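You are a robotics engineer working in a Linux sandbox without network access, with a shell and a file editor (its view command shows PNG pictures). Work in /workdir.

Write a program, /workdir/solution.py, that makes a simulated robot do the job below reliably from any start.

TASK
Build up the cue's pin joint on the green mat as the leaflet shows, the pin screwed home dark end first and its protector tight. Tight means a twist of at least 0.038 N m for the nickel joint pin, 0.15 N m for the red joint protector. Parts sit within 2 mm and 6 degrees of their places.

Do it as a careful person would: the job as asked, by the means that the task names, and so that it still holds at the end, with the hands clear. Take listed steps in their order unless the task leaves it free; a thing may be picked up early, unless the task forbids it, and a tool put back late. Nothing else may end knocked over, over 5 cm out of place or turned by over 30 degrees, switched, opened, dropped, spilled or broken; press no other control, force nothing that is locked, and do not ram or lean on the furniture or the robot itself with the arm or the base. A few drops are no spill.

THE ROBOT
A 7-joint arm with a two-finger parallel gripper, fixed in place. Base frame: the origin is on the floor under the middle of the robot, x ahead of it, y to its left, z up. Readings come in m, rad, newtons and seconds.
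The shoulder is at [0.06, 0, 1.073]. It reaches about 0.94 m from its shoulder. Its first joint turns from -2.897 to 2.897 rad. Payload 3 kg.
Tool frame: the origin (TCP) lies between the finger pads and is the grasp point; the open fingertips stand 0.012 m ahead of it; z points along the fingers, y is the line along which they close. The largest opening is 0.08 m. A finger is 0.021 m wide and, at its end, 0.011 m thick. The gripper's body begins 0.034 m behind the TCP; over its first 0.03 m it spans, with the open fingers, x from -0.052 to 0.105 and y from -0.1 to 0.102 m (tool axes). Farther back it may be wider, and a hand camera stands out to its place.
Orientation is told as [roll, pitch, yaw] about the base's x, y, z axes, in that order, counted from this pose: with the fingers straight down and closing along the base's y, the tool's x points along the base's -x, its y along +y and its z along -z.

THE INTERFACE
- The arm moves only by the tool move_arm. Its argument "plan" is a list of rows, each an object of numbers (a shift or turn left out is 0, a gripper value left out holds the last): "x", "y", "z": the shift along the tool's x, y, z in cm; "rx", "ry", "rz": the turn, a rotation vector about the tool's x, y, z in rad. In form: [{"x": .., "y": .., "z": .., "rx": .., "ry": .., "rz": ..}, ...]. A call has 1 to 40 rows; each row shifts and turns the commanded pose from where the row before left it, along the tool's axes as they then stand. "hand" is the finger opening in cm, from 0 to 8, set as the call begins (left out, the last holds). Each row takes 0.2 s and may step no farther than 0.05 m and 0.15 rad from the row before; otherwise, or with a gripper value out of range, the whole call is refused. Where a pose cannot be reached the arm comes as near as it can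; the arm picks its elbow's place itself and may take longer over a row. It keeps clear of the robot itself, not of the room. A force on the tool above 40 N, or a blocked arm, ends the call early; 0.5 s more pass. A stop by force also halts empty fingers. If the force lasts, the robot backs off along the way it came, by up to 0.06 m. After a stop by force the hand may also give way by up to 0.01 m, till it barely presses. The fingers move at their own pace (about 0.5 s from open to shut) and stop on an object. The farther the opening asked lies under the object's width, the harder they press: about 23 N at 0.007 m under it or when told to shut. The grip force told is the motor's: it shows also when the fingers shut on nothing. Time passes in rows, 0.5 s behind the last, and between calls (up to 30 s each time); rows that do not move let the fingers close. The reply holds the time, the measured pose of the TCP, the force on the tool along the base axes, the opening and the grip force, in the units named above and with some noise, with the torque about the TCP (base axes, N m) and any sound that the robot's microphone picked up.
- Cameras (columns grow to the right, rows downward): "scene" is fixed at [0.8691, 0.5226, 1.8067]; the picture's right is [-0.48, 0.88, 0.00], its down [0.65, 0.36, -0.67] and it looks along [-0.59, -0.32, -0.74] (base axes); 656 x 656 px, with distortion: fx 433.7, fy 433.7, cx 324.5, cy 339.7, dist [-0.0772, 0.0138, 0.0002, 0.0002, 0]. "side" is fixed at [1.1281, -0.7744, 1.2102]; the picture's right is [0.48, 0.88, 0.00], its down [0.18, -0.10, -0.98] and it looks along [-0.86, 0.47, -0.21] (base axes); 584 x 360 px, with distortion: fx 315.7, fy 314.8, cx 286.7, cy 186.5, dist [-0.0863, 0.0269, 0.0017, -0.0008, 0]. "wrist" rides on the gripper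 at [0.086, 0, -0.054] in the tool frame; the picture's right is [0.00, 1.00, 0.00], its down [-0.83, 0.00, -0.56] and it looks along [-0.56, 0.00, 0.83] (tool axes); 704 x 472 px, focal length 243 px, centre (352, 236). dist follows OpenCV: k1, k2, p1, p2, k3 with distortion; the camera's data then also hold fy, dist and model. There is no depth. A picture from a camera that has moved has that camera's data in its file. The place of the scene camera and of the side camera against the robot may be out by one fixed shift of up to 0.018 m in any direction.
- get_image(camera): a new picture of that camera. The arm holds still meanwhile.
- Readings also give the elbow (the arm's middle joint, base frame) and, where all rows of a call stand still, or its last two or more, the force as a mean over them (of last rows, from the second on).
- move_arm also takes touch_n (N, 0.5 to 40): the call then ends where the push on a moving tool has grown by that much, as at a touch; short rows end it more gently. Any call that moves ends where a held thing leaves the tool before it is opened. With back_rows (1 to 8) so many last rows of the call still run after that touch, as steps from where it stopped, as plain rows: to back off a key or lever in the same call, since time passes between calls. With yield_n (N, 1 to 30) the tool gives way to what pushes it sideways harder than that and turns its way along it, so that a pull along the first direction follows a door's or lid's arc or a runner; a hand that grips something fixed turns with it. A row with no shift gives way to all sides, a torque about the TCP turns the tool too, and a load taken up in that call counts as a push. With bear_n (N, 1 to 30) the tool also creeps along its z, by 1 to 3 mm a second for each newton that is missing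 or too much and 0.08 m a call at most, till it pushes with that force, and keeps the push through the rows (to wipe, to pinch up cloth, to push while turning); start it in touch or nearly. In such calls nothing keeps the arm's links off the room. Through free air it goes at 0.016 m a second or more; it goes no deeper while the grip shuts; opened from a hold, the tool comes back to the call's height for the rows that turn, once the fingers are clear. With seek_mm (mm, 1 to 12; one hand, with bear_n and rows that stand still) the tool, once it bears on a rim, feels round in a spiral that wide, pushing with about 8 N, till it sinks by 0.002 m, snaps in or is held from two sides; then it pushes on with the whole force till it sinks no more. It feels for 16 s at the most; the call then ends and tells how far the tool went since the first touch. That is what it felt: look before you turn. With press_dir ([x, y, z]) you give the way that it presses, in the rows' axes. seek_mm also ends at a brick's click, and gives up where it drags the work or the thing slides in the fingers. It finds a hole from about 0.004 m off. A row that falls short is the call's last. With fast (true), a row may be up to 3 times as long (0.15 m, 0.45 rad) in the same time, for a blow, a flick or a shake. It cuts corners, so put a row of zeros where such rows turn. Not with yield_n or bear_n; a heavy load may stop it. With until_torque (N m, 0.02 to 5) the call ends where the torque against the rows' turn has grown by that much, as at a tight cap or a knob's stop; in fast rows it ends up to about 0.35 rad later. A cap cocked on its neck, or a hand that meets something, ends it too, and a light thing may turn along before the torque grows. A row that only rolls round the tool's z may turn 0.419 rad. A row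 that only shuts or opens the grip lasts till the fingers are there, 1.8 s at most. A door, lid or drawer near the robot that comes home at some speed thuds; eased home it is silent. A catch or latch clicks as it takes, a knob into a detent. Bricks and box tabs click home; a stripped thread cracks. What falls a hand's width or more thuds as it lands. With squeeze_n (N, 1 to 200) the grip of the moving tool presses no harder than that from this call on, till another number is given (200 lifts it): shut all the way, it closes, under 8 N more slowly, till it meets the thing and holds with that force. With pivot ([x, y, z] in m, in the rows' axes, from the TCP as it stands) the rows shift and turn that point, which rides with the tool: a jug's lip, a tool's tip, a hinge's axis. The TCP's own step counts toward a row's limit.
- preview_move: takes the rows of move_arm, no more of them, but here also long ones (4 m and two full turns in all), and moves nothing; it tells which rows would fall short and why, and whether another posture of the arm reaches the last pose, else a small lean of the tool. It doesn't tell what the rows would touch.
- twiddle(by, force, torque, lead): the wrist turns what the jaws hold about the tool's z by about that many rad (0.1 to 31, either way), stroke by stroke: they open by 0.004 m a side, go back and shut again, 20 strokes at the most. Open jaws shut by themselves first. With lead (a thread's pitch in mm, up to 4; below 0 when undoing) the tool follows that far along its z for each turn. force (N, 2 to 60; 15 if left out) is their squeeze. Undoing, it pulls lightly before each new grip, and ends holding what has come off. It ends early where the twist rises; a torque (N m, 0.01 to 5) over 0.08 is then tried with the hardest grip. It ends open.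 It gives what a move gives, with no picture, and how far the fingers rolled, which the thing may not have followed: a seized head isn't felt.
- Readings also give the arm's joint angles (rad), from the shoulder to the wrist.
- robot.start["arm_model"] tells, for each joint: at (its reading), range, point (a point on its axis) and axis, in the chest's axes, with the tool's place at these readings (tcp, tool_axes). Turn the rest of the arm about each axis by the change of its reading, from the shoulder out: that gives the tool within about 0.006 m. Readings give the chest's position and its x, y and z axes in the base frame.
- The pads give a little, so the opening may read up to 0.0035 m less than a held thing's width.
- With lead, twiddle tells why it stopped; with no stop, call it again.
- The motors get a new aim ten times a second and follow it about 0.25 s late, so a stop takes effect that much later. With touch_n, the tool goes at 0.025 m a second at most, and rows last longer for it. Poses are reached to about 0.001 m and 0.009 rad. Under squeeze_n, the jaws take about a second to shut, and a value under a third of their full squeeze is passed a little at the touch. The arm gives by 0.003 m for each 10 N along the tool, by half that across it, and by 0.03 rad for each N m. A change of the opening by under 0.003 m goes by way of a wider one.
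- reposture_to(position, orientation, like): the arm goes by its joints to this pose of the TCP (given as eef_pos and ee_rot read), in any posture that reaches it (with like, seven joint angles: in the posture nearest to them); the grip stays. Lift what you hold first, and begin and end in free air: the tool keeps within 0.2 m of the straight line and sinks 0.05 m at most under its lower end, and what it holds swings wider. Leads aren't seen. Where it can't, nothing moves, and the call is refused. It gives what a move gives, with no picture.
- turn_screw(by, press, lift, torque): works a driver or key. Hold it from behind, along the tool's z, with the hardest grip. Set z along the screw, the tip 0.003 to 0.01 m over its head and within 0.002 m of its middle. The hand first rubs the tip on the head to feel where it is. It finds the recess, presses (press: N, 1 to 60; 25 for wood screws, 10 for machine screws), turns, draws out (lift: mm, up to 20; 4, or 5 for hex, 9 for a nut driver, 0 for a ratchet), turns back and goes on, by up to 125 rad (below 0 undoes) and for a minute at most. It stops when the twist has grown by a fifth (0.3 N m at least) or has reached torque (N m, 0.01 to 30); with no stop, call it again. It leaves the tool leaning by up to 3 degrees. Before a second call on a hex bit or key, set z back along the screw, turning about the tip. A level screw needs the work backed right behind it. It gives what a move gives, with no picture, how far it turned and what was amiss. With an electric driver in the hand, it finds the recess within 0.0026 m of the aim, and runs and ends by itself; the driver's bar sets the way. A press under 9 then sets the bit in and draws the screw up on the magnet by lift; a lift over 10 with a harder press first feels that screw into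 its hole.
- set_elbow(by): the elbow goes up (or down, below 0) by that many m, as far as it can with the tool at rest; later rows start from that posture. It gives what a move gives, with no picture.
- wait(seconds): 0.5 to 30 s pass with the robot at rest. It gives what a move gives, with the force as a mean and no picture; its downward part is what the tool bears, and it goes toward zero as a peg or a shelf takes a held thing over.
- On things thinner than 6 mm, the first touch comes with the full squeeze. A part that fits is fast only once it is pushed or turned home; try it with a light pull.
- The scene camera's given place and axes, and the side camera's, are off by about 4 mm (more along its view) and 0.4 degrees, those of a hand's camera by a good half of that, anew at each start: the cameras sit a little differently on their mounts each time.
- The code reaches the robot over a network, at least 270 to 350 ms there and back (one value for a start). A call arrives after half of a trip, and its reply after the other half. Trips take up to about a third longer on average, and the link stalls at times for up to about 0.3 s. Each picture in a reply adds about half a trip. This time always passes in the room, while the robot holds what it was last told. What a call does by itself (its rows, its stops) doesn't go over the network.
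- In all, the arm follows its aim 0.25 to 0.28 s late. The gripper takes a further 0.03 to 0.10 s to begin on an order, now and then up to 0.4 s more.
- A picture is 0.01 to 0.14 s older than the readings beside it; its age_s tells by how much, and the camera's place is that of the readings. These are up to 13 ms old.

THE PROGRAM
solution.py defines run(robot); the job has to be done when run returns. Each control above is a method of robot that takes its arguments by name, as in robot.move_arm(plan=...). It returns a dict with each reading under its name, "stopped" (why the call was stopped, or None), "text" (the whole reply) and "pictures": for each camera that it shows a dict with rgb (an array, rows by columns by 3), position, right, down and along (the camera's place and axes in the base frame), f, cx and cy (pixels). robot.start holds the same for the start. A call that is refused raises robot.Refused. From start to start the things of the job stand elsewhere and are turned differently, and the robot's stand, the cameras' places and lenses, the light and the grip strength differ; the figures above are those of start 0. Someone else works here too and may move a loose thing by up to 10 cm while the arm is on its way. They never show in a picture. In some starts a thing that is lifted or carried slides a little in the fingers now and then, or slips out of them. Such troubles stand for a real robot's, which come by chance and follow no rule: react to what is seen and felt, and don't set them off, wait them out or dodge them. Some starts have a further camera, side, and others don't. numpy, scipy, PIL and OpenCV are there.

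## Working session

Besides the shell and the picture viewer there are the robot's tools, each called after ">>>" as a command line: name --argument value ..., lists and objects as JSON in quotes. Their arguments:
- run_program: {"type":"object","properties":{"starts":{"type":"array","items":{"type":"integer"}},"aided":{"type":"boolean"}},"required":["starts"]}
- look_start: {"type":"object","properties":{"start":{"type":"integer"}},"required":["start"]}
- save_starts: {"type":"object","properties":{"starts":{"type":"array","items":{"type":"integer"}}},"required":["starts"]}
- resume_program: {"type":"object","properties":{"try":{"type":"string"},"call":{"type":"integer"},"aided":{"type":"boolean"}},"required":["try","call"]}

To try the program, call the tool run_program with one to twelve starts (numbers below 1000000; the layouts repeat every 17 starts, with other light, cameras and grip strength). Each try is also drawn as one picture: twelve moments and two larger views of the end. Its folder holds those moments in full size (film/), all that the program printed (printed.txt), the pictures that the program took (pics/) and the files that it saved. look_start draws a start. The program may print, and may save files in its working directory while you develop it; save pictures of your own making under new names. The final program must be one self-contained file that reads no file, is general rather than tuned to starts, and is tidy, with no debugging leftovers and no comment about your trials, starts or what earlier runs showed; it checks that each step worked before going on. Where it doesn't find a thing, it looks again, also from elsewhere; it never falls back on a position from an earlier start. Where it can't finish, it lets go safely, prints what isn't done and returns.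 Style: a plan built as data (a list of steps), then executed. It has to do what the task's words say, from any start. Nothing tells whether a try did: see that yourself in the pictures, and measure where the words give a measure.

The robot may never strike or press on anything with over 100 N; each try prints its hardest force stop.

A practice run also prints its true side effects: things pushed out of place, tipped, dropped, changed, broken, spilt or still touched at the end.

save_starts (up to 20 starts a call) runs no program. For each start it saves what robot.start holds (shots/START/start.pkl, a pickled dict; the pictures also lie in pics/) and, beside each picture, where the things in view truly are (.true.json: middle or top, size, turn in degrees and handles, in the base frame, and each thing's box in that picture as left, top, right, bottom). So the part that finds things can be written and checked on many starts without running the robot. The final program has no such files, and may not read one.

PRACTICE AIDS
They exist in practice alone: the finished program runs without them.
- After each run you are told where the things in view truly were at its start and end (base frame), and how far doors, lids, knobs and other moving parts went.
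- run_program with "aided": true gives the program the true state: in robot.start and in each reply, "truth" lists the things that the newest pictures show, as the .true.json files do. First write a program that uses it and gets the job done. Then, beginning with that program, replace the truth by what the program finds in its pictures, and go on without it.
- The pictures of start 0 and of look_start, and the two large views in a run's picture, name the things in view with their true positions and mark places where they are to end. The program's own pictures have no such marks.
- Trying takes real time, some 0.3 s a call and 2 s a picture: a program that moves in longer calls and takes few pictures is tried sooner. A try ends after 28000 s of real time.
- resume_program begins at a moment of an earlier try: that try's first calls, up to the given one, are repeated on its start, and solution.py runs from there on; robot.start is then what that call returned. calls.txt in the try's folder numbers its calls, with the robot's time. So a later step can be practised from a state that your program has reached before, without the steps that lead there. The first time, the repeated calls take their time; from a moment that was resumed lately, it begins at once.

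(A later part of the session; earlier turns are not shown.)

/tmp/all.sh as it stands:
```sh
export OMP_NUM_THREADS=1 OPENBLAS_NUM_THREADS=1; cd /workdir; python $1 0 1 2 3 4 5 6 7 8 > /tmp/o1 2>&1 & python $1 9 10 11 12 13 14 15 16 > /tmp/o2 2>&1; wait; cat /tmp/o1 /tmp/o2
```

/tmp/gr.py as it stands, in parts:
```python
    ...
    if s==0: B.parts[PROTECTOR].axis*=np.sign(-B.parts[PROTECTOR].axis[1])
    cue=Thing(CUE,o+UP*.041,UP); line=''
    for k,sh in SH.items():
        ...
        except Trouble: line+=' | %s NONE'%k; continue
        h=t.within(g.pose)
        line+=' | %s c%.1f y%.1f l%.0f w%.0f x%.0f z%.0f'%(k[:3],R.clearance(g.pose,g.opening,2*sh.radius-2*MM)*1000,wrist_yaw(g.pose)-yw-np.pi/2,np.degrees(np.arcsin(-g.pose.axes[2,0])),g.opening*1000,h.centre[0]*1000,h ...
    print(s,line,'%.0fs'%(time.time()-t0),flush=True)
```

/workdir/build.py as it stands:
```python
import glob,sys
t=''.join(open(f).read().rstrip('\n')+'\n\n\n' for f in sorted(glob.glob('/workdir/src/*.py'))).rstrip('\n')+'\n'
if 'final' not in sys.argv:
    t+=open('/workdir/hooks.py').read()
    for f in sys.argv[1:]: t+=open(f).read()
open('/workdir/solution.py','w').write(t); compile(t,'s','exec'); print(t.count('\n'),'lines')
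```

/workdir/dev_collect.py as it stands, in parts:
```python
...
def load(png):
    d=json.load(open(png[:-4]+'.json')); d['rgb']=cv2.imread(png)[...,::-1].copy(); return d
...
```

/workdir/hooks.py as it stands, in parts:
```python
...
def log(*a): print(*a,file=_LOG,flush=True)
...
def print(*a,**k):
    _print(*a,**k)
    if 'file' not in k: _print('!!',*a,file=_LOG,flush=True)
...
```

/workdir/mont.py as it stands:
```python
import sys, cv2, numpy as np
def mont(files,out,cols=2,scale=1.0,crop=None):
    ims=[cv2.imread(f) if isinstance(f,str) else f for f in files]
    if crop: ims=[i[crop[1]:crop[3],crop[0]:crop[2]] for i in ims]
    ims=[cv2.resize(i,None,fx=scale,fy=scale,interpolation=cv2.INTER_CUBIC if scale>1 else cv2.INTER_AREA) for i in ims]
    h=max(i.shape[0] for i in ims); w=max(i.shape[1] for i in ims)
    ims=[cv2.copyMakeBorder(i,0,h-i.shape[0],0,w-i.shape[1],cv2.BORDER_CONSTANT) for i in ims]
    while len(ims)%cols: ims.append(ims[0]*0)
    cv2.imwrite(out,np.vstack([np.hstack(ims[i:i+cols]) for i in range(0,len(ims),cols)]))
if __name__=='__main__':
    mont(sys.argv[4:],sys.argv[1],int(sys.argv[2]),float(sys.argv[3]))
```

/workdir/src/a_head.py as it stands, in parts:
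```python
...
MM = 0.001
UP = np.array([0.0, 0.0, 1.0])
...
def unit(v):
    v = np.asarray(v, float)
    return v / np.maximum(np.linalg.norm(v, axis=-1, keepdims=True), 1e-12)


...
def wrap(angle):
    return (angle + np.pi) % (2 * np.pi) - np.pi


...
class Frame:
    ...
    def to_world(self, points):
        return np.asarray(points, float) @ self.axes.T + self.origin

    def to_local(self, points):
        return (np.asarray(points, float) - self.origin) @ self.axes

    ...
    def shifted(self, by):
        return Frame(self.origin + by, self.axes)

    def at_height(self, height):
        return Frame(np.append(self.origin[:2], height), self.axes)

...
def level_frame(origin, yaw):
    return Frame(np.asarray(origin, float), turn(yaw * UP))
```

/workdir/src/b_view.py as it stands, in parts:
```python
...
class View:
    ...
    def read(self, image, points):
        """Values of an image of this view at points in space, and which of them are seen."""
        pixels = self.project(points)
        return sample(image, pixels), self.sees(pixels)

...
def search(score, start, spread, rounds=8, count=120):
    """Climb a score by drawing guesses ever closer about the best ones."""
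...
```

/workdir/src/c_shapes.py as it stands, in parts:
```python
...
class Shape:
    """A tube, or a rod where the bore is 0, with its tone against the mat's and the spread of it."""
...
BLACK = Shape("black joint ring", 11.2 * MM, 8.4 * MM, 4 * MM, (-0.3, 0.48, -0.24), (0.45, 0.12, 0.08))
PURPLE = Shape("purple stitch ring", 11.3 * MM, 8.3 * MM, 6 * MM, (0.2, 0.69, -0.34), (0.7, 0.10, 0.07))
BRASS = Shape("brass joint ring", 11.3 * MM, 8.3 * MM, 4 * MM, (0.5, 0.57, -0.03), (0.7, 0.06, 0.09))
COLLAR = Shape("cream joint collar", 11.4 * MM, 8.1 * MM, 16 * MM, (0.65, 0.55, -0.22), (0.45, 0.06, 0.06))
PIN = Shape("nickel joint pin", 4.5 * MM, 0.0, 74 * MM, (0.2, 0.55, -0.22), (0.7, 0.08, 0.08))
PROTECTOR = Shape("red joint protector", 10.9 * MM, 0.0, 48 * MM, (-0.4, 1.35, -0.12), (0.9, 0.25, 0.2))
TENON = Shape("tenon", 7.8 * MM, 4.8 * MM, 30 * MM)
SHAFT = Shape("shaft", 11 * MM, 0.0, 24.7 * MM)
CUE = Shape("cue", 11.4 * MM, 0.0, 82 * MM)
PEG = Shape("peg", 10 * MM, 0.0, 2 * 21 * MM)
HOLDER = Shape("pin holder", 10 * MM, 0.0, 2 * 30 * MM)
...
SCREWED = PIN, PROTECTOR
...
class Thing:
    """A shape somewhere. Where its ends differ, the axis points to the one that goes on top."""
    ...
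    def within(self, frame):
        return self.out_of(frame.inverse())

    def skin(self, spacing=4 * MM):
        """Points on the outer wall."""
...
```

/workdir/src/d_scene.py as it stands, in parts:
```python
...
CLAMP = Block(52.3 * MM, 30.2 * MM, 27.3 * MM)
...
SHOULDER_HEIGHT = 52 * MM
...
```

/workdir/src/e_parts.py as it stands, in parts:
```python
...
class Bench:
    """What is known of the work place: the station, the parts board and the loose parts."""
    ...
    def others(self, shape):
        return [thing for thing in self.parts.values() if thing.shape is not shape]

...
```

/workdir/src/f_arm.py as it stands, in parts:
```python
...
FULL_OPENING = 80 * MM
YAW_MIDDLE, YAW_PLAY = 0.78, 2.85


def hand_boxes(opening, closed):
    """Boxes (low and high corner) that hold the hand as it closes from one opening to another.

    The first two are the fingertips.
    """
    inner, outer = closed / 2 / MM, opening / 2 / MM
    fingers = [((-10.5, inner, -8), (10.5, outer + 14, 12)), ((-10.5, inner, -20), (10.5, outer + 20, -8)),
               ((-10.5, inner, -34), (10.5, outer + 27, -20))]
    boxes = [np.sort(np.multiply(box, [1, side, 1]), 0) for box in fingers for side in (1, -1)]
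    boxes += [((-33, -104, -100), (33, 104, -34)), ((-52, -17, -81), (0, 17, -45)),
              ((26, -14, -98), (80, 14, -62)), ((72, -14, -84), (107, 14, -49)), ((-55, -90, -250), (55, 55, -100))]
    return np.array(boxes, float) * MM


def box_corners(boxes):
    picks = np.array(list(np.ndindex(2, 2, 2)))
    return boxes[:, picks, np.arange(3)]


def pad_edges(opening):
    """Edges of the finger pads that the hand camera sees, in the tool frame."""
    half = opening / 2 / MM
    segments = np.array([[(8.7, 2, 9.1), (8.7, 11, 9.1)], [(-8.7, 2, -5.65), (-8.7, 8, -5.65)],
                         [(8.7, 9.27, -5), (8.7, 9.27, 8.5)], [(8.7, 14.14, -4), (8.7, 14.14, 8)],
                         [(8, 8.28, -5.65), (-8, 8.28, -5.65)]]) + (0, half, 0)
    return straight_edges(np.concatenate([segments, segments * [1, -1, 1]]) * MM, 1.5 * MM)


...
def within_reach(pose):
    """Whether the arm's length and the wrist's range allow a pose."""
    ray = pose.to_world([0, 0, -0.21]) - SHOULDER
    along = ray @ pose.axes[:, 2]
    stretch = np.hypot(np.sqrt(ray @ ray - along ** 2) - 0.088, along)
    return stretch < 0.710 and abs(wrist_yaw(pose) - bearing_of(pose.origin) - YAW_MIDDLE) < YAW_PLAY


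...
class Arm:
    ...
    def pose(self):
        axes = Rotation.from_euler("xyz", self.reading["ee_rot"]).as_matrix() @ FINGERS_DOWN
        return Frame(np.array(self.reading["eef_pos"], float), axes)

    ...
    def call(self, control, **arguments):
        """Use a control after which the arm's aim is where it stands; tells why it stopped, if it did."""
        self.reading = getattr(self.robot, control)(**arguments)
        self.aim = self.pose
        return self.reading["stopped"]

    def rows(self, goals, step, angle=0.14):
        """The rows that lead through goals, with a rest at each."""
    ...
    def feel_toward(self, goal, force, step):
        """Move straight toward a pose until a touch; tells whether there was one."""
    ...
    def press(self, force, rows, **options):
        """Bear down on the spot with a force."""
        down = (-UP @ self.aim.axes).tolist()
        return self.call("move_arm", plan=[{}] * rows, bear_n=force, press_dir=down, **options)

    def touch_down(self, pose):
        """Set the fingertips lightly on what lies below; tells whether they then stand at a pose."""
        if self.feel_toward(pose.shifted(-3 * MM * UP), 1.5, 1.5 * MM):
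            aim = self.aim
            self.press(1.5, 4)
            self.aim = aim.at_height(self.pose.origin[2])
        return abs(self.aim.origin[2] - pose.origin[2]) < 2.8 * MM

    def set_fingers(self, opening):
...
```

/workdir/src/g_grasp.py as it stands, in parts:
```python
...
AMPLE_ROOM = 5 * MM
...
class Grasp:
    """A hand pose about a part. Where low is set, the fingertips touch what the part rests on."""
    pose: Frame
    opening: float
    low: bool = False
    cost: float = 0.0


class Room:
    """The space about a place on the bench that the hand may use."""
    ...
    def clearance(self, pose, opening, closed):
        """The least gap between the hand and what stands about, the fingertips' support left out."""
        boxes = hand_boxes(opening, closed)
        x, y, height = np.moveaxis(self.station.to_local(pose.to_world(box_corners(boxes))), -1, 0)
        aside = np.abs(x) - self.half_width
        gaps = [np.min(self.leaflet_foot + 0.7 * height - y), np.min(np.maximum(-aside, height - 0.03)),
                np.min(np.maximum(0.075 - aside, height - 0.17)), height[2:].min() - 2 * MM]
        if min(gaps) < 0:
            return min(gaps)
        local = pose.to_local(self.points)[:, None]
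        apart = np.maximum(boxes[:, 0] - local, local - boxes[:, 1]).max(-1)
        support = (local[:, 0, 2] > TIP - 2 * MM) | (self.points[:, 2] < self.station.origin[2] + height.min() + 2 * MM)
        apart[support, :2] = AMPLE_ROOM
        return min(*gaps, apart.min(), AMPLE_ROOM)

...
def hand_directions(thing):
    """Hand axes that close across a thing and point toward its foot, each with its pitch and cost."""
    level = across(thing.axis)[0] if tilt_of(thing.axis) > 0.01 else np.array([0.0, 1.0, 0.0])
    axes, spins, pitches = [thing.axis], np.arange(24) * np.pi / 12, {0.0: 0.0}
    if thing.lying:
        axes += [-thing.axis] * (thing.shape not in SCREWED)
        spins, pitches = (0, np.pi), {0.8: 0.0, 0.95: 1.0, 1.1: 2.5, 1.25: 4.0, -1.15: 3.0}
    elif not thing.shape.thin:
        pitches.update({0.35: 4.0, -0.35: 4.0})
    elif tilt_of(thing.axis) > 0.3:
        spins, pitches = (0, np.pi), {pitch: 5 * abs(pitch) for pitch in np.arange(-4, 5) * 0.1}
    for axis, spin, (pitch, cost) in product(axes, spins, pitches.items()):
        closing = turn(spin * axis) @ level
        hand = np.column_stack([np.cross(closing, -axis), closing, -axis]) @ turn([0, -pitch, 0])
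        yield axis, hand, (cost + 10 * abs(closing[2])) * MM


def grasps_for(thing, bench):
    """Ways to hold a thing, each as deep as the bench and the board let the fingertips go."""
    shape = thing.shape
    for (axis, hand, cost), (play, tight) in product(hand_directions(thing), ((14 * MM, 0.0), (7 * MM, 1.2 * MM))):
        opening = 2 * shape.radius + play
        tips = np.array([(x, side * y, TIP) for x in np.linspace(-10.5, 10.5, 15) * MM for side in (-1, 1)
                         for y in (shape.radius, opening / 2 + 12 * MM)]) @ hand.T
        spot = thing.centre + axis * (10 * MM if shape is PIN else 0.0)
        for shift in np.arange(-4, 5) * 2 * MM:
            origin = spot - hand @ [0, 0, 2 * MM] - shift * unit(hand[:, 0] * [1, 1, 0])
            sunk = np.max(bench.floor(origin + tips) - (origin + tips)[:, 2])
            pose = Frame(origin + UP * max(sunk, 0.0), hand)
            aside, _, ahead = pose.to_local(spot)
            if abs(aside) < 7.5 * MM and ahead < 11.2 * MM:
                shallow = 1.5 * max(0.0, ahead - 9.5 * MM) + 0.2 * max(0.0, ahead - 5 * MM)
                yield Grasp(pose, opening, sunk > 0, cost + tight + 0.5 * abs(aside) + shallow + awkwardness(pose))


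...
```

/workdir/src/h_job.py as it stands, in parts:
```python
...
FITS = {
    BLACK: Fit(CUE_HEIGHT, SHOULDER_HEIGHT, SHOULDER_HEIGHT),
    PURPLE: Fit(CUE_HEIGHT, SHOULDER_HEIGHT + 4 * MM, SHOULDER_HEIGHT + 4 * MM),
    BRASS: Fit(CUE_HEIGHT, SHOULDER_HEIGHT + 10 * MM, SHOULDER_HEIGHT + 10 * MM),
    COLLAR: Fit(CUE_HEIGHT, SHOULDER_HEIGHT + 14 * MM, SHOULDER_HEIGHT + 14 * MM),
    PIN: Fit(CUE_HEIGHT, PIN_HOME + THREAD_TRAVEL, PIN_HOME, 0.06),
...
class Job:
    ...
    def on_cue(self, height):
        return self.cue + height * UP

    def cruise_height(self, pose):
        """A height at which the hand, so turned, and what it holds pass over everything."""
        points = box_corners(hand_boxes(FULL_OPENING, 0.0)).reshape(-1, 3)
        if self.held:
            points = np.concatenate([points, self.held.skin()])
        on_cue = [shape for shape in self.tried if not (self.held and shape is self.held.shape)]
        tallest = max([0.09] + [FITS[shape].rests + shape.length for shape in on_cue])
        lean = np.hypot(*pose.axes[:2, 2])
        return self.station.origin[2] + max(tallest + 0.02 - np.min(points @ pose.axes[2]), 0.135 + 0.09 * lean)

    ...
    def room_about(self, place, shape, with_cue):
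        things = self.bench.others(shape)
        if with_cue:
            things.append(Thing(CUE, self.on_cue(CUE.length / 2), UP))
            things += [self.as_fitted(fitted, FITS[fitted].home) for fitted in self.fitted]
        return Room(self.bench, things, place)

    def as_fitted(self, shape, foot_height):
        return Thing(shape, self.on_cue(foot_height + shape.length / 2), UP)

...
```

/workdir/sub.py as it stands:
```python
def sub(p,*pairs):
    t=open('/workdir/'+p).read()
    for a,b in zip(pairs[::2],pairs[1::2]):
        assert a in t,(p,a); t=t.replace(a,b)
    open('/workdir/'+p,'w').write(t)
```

```bash
cd /workdir && python - <<'E'
from sub import sub
sub('src/f_arm.py','((-33, -104, -100), (33, 104, -34)), ((-52, -17, -81), (0, 17, -45))','((-32, -104, -100), (32, 104, -34)), ((-54, -17, -81), (0, 17, -45))',
'YAW_MIDDLE, YAW_PLAY = 0.78, 2.85\n','''YAW_MIDDLE, YAW_PLAY = 0.78, 2.85
BULGES, BULGE_RADIUS = np.array([(0, 55.5, -78), (0, -53.5, -84)]) * MM, 55.5 * MM
''',
'def pad_edges(','''def hand_points(opening):
    """Points on the outside of the hand; the first sixteen are those of the fingertips."""
    ways = unit([way for way in product((-1, 0, 1), repeat=3) if any(way)])
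    bulges = BULGES[:, None] + 1.05 * BULGE_RADIUS * ways
    return np.concatenate([box_corners(hand_boxes(opening, 0.0)).reshape(-1, 3), *bulges])


def pad_edges(''',
'''        """Set the fingertips lightly on what lies below; tells whether they then stand at a pose."""
        if self.feel_toward(pose.shifted(-3 * MM * UP), 1.5, 1.5 * MM):
            aim = self.aim
            self.press(1.5, 4)
            self.aim = aim.at_height(self.pose.origin[2])
        return abs(self.aim.origin[2] - pose.origin[2]) < 2.8 * MM
''','''        """Feel for the surface and stay just clear of it, since fingers that drag on it jam.

        Tells whether the hand then stands at the height of a pose.
        """
        touched = self.feel_toward(pose.shifted(-3 * MM * UP), 1.5, 1.5 * MM)
        aim = self.aim
        if touched:
            self.press(1.5, 4)
            for lift in (1.1 * MM, 0.5 * MM, 0.5 * MM):
                self.call("move_arm", plan=self.rows([self.aim.shifted(lift * UP)], 1.0) + [{}] * 4)
                if self.reading["mean force"][2] < 0.4:
                    break
        self.aim = aim.at_height(self.pose.origin[2])
        return abs(self.aim.origin[2] - pose.origin[2]) < 3 * MM
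''')
sub('src/g_grasp.py','''        boxes = hand_boxes(opening, closed)
        x, y, height = np.moveaxis(self.station.to_local(pose.to_world(box_corners(boxes))), -1, 0)
''','''        x, y, height = self.station.to_local(pose.to_world(hand_points(opening))).T
''','height[2:].min()','height[16:].min()',
'''        local = pose.to_local(self.points)[:, None]
''','''        local, boxes = pose.to_local(self.points)[:, None], hand_boxes(opening, closed)
''','''        return min(*gaps, apart.min(), AMPLE_ROOM)''','''        return min(*gaps, apart.min(), np.linalg.norm(local - BULGES, axis=-1).min() - BULGE_RADIUS, AMPLE_ROOM)''',
'(origin + tips)[:, 2])','(origin + tips)[:, 2]) + 0.4 * MM','the fingertips touch what','the fingertips all but touch what')
sub('src/h_job.py','box_corners(hand_boxes(FULL_OPENING, 0.0)).reshape(-1, 3)','hand_points(FULL_OPENING)')
E
grep -n 'mean' runs/023_start27/calls.txt | head -2 | cut -c1-200; grep -o "mean force[^|]*" -r runs/0*/printed.txt | head -2; bash /tmp/all.sh /tmp/gr.py
```

```text
runs/004_start0/printed.txt:mean force: [-0.08, 0.23, -0.2] 
runs/004_start0/printed.txt:mean force: [0.4, 0.16, 0.28] 
0  | bla c5.0 y-0.0 l-0 w36 x-0 z10 p-0 | pur c5.0 y-0.0 l-0 w37 x-0 z9 p-0 | bra c5.0 y0.8 l0 w37 x0 z10 p0 | cre c5.0 y-0.2 l-28 w37 x-6 z5 p-0 | nic c5.0 y-0.3 l-0 w23 x0 z12 p-0 | red c5.0 y-0.0 l24 w36 x-1 z5 p-66 1s
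1  | bla c0.2 y-0.3 l0 w36 x6 z10 p-0 | pur c5.0 y-0.5 l0 w37 x0 z9 p-0 | bra c4.4 y-0.2 l-27 w37 x-2 z10 p-0 | cre c4.0 y0.0 l20 w37 x-4 z9 p20 | nic c5.0 y-0.5 l-0 w23 x-0 z12 p0 | red c5.0 y0.0 l-0 w36 x0 z2 p-0 4s
2  | bla c1.2 y0.5 l-0 w29 x6 z10 p-0 | pur c4.0 y0.8 l-0 w37 x-0 z9 p-0 | bra c4.2 y0.0 l-0 w37 x-0 z10 p-0 | cre c5.0 y0.0 l-0 w37 x-0 z4 p-0 | nic c5.0 y-0.3 l0 w23 x-0 z12 p-0 | red c5.0 y0.0 l0 w36 x0 z2 p-0 1s
3  | bla c5.0 y3.1 l-21 w36 x1 z10 p6 | pur c5.0 y-0.3 l-0 w37 x-0 z9 p-0 | bra c5.0 y-0.5 l0 w37 x-6 z10 p-0 | cre c3.2 y-0.3 l-8 w37 x-3 z9 p-0 | nic c5.0 y-0.3 l-0 w23 x0 z12 p-0 | red c5.0 y-0.3 l-0 w36 x0 z2 p-0 2s
4  | bla c5.0 y0.3 l-0 w36 x-0 z10 p-0 | pur c5.0 y1.4 l-39 w37 x-1 z7 p6 | brass NONE | cre c-0.5 y0.1 l-36 w37 x5 z9 p54 | nic c5.0 y-0.3 l-0 w23 x0 z12 p-0 | red c5.0 y-0.3 l-0 w36 x0 z2 p-0 3s
5  | bla c4.2 y1.6 l0 w36 x2 z10 p-0 | pur c4.2 y-0.3 l-0 w37 x6 z9 p-0 | bra c5.0 y-0.3 l-0 w37 x-0 z10 p-0 | cre c5.0 y0.0 l-0 w37 x-0 z4 p-0 | nic c5.0 y-0.3 l-0 w23 x0 z12 p-0 | red c3.8 y-0.5 l20 w36 x2 z1 p20 1s
6  | bla c5.0 y-0.0 l-0 w36 x-0 z10 p0 | pur c5.0 y0.3 l-0 w37 x-0 z9 p-0 | bra c5.0 y-1.3 l0 w37 x0 z10 p-0 | cre c5.0 y-0.0 l-0 w37 x-0 z4 p0 | nic c5.0 y-0.3 l-0 w23 x0 z12 p-0 | red c5.0 y-0.3 l0 w36 x-4 z2 p-0 1s
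7  | bla c4.4 y0.0 l-24 w36 x-4 z10 p6 | pur c5.0 y-0.3 l-0 w37 x-0 z9 p-0 | bra c5.0 y0.0 l-0 w37 x-0 z10 p-0 | cre c5.0 y-0.3 l-0 w37 x-2 z4 p0 | nic c5.0 y-0.3 l-0 w23 x0 z12 p-0 | red c5.0 y0.0 l-0 w36 x0 z2 p-0 1s
8  | bla c2.4 y-0.0 l-0 w36 x-0 z10 p-0 | pur c5.0 y-0.3 l0 w37 x0 z9 p-0 | bra c5.0 y-0.0 l-0 w37 x-0 z10 p-0 | cre c5.0 y-0.3 l-0 w37 x-0 z4 p-0 | nic c5.0 y-0.3 l-0 w23 x0 z12 p-0 | red c2.2 y0.3 l20 w36 x0 z2 p20 1s
9  | bla c5.0 y-0.0 l-0 w36 x-0 z10 p-0 | pur c5.0 y-0.0 l-0 w37 x-0 z9 p-0 | bra c5.0 y0.3 l0 w37 x0 z10 p-0 | cre c5.0 y-0.3 l-0 w37 x-0 z3 p-0 | nic c5.0 y-0.3 l-0 w23 x0 z12 p-0 | red c5.0 y-0.0 l-0 w36 x0 z2 p-0 1s
10  | bla c0.4 y0.3 l-0 w29 x-0 z10 p-0 | pur c5.0 y-0.3 l0 w37 x0 z9 p-0 | bra c5.0 y-0.5 l0 w37 x0 z10 p-0 | cre c5.0 y-0.0 l-0 w37 x-0 z4 p-0 | nic c5.0 y-0.5 l-0 w23 x0 z12 p0 | red c5.0 y-0.5 l-0 w36 x0 z2 p-0 2s
11  | bla c5.0 y0.3 l-0 w36 x-0 z10 p-0 | pur c5.0 y-0.0 l-0 w37 x-0 z9 p-0 | bra c5.0 y-0.0 l0 w37 x0 z10 p-0 | cre c4.8 y-0.0 l0 w37 x-6 z4 p-0 | nic c5.0 y-0.0 l-0 w23 x0 z12 p-0 | red c5.0 y0.5 l-0 w36 x0 z2 p-0 3s
12  | bla c5.0 y-0.5 l-0 w36 x-0 z10 p-0 | pur c5.0 y-1.0 l0 w37 x0 z9 p0 | bra c5.0 y-0.0 l-0 w37 x-0 z10 p-0 | cre c5.0 y-0.0 l-0 w37 x-0 z4 p-0 | nic c5.0 y-0.3 l-0 w23 x0 z12 p0 | red c5.0 y-0.3 l-0 w36 x0 z2 p-0 1s
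13  | bla c4.4 y-0.3 l-0 w36 x-0 z10 p-0 | pur c5.0 y-1.0 l0 w37 x0 z9 p0 | bra c3.9 y1.0 l-0 w37 x-0 z10 p0 | cre c5.0 y-0.0 l-0 w37 x-0 z4 p-0 | nic c5.0 y-0.3 l-0 w23 x0 z12 p-0 | red c5.0 y-0.0 l-0 w36 x0 z2 p-0 2s
14  | bla c4.6 y-0.8 l-0 w36 x-0 z10 p-0 | pur c5.0 y-0.3 l-0 w37 x-0 z9 p-0 | bra c5.0 y3.2 l-45 w37 x-2 z9 p-0 | cre c5.0 y0.8 l-0 w37 x-0 z4 p-0 | nic c5.0 y0.0 l0 w23 x0 z12 p-0 | red c5.0 y-0.3 l-0 w36 x0 z2 p-0 1s
15  | bla c5.0 y-0.3 l0 w36 x0 z10 p-0 | pur c5.0 y-0.0 l-20 w37 x-1 z10 p11 | bra c5.0 y1.6 l0 w37 x4 z10 p-0 | cre c4.9 y-0.1 l-27 w37 x-1 z4 p-0 | nic c5.0 y-0.3 l-0 w23 x-0 z12 p0 | red c5.0 y0.3 l-0 w36 x0 z2 p-0 1s
16  | bla c5.0 y-1.3 l0 w36 x0 z10 p0 | pur c5.0 y-0.0 l-0 w37 x-0 z9 p-0 | bra c4.1 y-0.0 l-0 w37 x-4 z10 p0 | cre c5.0 y-0.8 l-0 w37 x-0 z4 p-0 | nic c5.0 y-0.3 l-0 w23 x0 z12 p-0 | red c5.0 y-0.0 l-0 w36 x0 z2 p-0 1s
```

```bash
cd /workdir && cat > /tmp/g4.py <<'E'
exec(open('/workdir/dev.py').read())
ST=pickle.load(open('stations.pkl','rb'))
SH=dict(black=BLACK,purple=PURPLE,brass=BRASS,cream=COLLAR,nickel=PIN,red=PROTECTOR)
F={**pickle.load(open('/tmp/found0.pkl','rb')),**pickle.load(open('/tmp/found9.pkl','rb'))}
ims=[]
for s,key in ((4,'brass'),(4,'cream'),(1,'black'),(10,'black')):
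    o,yw,bo,by,tone=ST[s]; B=Bench(level_frame(o,yw),level_frame(bo,by))
    for k,sh in SH.items(): B.parts[sh]=Thing(sh,*F[s,k])
    if s==4: B.parts[BRASS]=Thing(BRASS,B.station.to_world([.006,-.085,.012]),UP)
    for k,sh in SH.items():
        t=B.parts.pop(sh)
        if k==key: break
    R=Room(B,B.others(sh)+[Thing(CUE,o+UP*.041,UP)],t.centre)
    G=[(R.clearance(g.pose,g.opening,2*sh.radius-2*MM),g) for g in grasps_for(t,B) if within_reach(g.pose)]; G.sort(key=lambda p:-p[0])
    print(s,key,B.station.to_local(t.centre)*1000,[('%.1f'%(c*1e3),'y%.1f'%wrap(g.pose.yaw-yw-np.pi/2),'w%.0f'%(g.opening*1e3),'cost%.1f'%(g.cost*1e3)) for c,g in G[:4]])
    im=np.full((480,480,3),255,np.uint8); P=lambda p:np.round((B.station.to_local(p)-B.station.to_local(t.centre))[...,:2]*[1600,-1600]+240).astype(int)
    for p in sorted(R.points,key=lambda p:p[2]): h=min(255,int((p[2]-o[2])*3000)); cv2.circle(im,tuple(P(p).tolist()),2,(255-h,150,h),-1)
    for p in t.skin(): cv2.circle(im,tuple(P(p).tolist()),1,(0,0,0),-1)
    g=G[0][1]
    for c in box_corners(hand_boxes(g.opening,.02))[:10]: cv2.polylines(im,[cv2.convexHull(P(g.pose.to_world(c)).astype(np.int32))],True,(0,0,0),1)
    for c in BULGES: cv2.circle(im,tuple(P(g.pose.to_world(c)).tolist()),int(BULGE_RADIUS*1600),(0,0,0),1)
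    ims.append(im)
cv2.imwrite('v/m.png',np.hstack(ims))
E
python /tmp/g4.py
```

```text
4 brass [  6. -85.  12.] [('-1.1', 'y0.8', 'w37', 'cost4.6'), ('-1.1', 'y0.8', 'w30', 'cost5.8'), ('-2.2', 'y2.4', 'w37', 'cost6.0'), ('-2.2', 'y2.4', 'w30', 'cost7.2')]
4 cream [ 97.91 -39.07  11.4 ] [('-0.5', 'y0.1', 'w37', 'cost4.2'), ('-0.5', 'y0.1', 'w30', 'cost5.4'), ('-15.9', 'y-3.1', 'w37', 'cost7.9'), ('-15.9', 'y-3.1', 'w30', 'cost9.1')]
1 black [ 176.64 -145.46    2.  ] [('0.2', 'y-0.3', 'w36', 'cost5.5'), ('0.2', 'y-0.3', 'w29', 'cost6.7'), ('-1.3', 'y-0.5', 'w36', 'cost5.4'), ('-1.3', 'y-0.5', 'w29', 'cost6.6')]
10 black [  9.06 -95.33   2.  ] [('1.4', 'y-2.6', 'w29', 'cost7.2'), ('1.4', 'y0.5', 'w29', 'cost6.8'), ('0.4', 'y0.3', 'w29', 'cost6.8'), ('0.4', 'y0.3', 'w29', 'cost5.8')]
```

View /workdir/v/m.png

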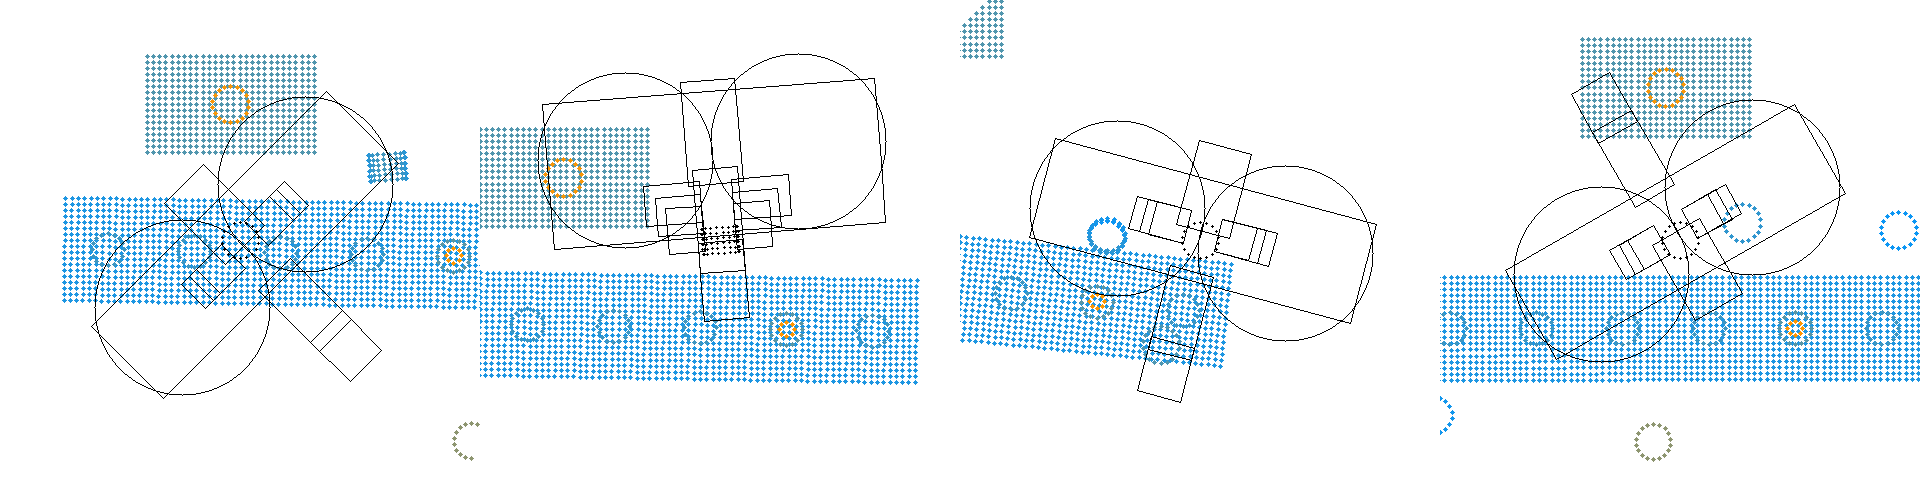

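```bash
cd /workdir && python - <<'E'
from sub import sub
sub('src/g_grasp.py','np.arange(24) * np.pi / 12, {0.0: 0.0}','np.arange(48) * np.pi / 24, {0.0: 0.0, 0.15: 2.0, -0.15: 2.0}',
'''        spins, pitches = (0, np.pi), {0.8: 0.0,''','''        spins = np.add.outer((0, np.pi), (-0.15, 0, 0.15)).flat
        pitches = {0.8: 0.0,''')
sub('src/c_shapes.py','CUE = Shape("cue", 11.4 * MM, 0.0, 82 * MM)\n','')
sub('src/h_job.py','things.append(Thing(CUE, self.on_cue(CUE.length / 2), UP))','things += [self.as_fitted(SHAFT, CLAMP.height), self.as_fitted(TENON, SHOULDER_HEIGHT)]')
t=open('/tmp/gr.py').read().replace("cue=Thing(CUE,o+UP*.041,UP)","cue=[Thing(SHAFT,o+UP*.04,UP),Thing(TENON,o+UP*.067,UP)]").replace("+[cue]","+cue").replace("line+=' | %s c%.1f y","if R.clearance(g.pose,g.opening,2*sh.radius-2*MM)<3*MM or g.cost>4*MM or abs(h.axis[0])>.01: line+=' | %s c%.1f y")
t=t.replace("        h=t.within(g.pose)","        h=t.within(g.pose)\n        if sh not in SCREWED: cue.append(Thing(sh,o+UP*(FITS[sh].home+sh.length/2),UP))")
open('/tmp/gr.py','w').write(t)
E
bash /tmp/all.sh /tmp/gr.py
```

```text
0  | cre c5.0 y-0.0 l-21 w37 x1 z4 p9 | red c5.0 y-0.0 l24 w36 x-1 z5 p-66 2s
1  | bla c1.8 y-0.4 l0 w36 x6 z10 p-0 | cre c3.9 y-2.9 l-9 w37 x7 z7 p-9 10s
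2  | bla c0.5 y0.4 l-0 w36 x4 z10 p-0 3s
3  | bla c5.0 y3.1 l-21 w36 x1 z10 p6 | cre c4.7 y-0.4 l-9 w37 x-5 z9 p0 4s
4  | pur c5.0 y1.4 l-39 w37 x-1 z7 p6 | bra c0.2 y0.9 l-0 w37 x-2 z10 p-0 | cre c-0.5 y0.1 l-36 w37 x5 z9 p54 8s
5  | red c5.0 y-0.4 l9 w36 x-6 z3 p9 2s
6  | red c5.0 y-0.1 l9 w36 x0 z2 p9 3s
7  | bla c5.0 y0.0 l-24 w36 x-2 z10 p6 2s
8  | bla c2.4 y-0.0 l-0 w36 x-0 z10 p-0 | red c2.2 y0.3 l20 w36 x0 z2 p20 3s
9  2s
10  | bla c0.4 y0.3 l-0 w29 x-0 z10 p-0 3s
11  3s
12  3s
13  4s
14  2s
15  | pur c5.0 y-0.0 l-20 w37 x-1 z10 p11 | bra c5.0 y1.6 l0 w37 x4 z10 p-0 3s
16  | bra c4.1 y-0.0 l-0 w37 x-4 z10 p0 2s
```

```bash
cd /workdir && cat > summ.py <<'E'
import sys,re,glob
import numpy as np
for run in sorted(glob.glob('runs/%s_start*'%sys.argv[1]),key=lambda r:int(r.split('start')[1])):
    if sys.argv[2:] and run.split('start')[1] not in sys.argv[2:]: continue
    out=run[5:]+':'; vec=lambda l,k=0:np.array(re.findall(r'\[(.*?)\]',l)[k].split(),float)
    for l in open(run+'/log.txt'):
        w=l.split()
        if not w: continue
        if w[0]=='STEP' and w[1]=='put': out+='\n  '+(w[4] if w[4]!='pin,' else 'pin')[:5]; n=0; first=True
        elif w[0]=='STEP' and w[1] in('screw','tighten'): out+=' '+w[1][:3]
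        elif w[0]=='CLOSE': out+=' sc%s'%l.split('rating')[1].strip()+(' tilt%s/%s'%(l.split('tilt ')[1].split()[0],l.split('ttilt ')[1].split()[0] if 'ttilt' in l else '') if ' tilt 0 ' not in l else '')+(' e%.1f'%np.linalg.norm(vec(l,1)) if 'err' in l else '')
        elif w[0]=='POSE' and first: first=False; m=re.search(r'lean (\S+).*room (\S+)',l); out+=(' lean%s'%m[1] if abs(float(m[1]))>1 else '')+(' room%s'%m[2] if float(m[2])<4 else '')
        elif w[0]=='DOWN': out+=' dn'+w[1]
        elif w[0]=='DARK': out+=' dark'+w[1]
        elif w[0]=='HELD': held=vec(l)
        elif w[0]=='TRUE': out+=' h(%.1f %.1f)'%tuple((held-vec(l))[::2])
        elif w[0]=='MISS': out+=' m(%.1f %.1f)'%tuple(vec(l))
        elif w[0]=='SINK' and float(w[-1])<12: out+=' s%s:%s'%(w[1],w[-1])
        elif w[0]=='ARRIVED': out+=' A%s%s'%(w[3][0],w[4])
        elif w[0]=='CHECK': out+=' C%s/%s'%(w[5],w[-1])
        elif w[0]=='!!': out+=' !!'+l.split(': ',1)[-1].strip()[:70] if 'built' not in l else ' DONE'
        elif w[0]=='END': out+=' '+l.strip()[4:]
        elif w[0]=='Traceback' or 'Error' in w[0]: out+=' '+l.strip()
        elif w[0][0]=='#' and ('40 N' in l or 'blocked' in l or 'sound' in l or 'heard' in l): out+=' <<%s %s>>'%(w[0],l.split(' g ')[1].strip()[3:60])
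    print(out)
E
python build.py; python summ.py 023 44
```

```text
1539 lines
023_start44:
  black sc0.70 e0.9 room0.2 dn1.8 <<#38 topped in row 1: the force on the tool passed its limit a>> !!the fingers did not get the black joint ring
  black AF0.06 sc0.71 e1.2 room2.9 dn1.0 h(0.3 -1.7) s2:1.0 AT0.96
  purpl sc0.67 e0.9 dn1.6 <<#94 topped in row 1: the force on the tool passed its limit a>> !!the fingers did not get the purple stitch ring
  purpl AF0.05 sc0.76 e0.9 dn1.3 <<#122 stopped in row 1: the force on the tool passed its limit >> h(0.1 0.6) s2:0.9 AT0.54
  brass sc0.74 e0.9 dn2.1 h(-1.2 0.2) m(-1.5 1.0) s2:1.1 AT0.25
  cream sc0.65 e1.2 dn0.2 !!a move was stopped (stopped in row 9: the held thing left the tool; th
  cream AF0.07 sc0.63 e2.4 dn0.4 h(0.3 -0.1) s2:0.8 AT0.64
  pin sc0.53 e1.8 h(0.8 1.6) s2:-0.0 C0.44/10.6 scr C0.45/-1.4 tig C0.46/0.1
  prote sc0.75 tilt1/0 e1.3 h(0.7 -1.2) s2:1.6 C0.69/8.6 scr C0.74/-2.2 tig C0.68/-1.2 DONE real 1725 cpu 74
```

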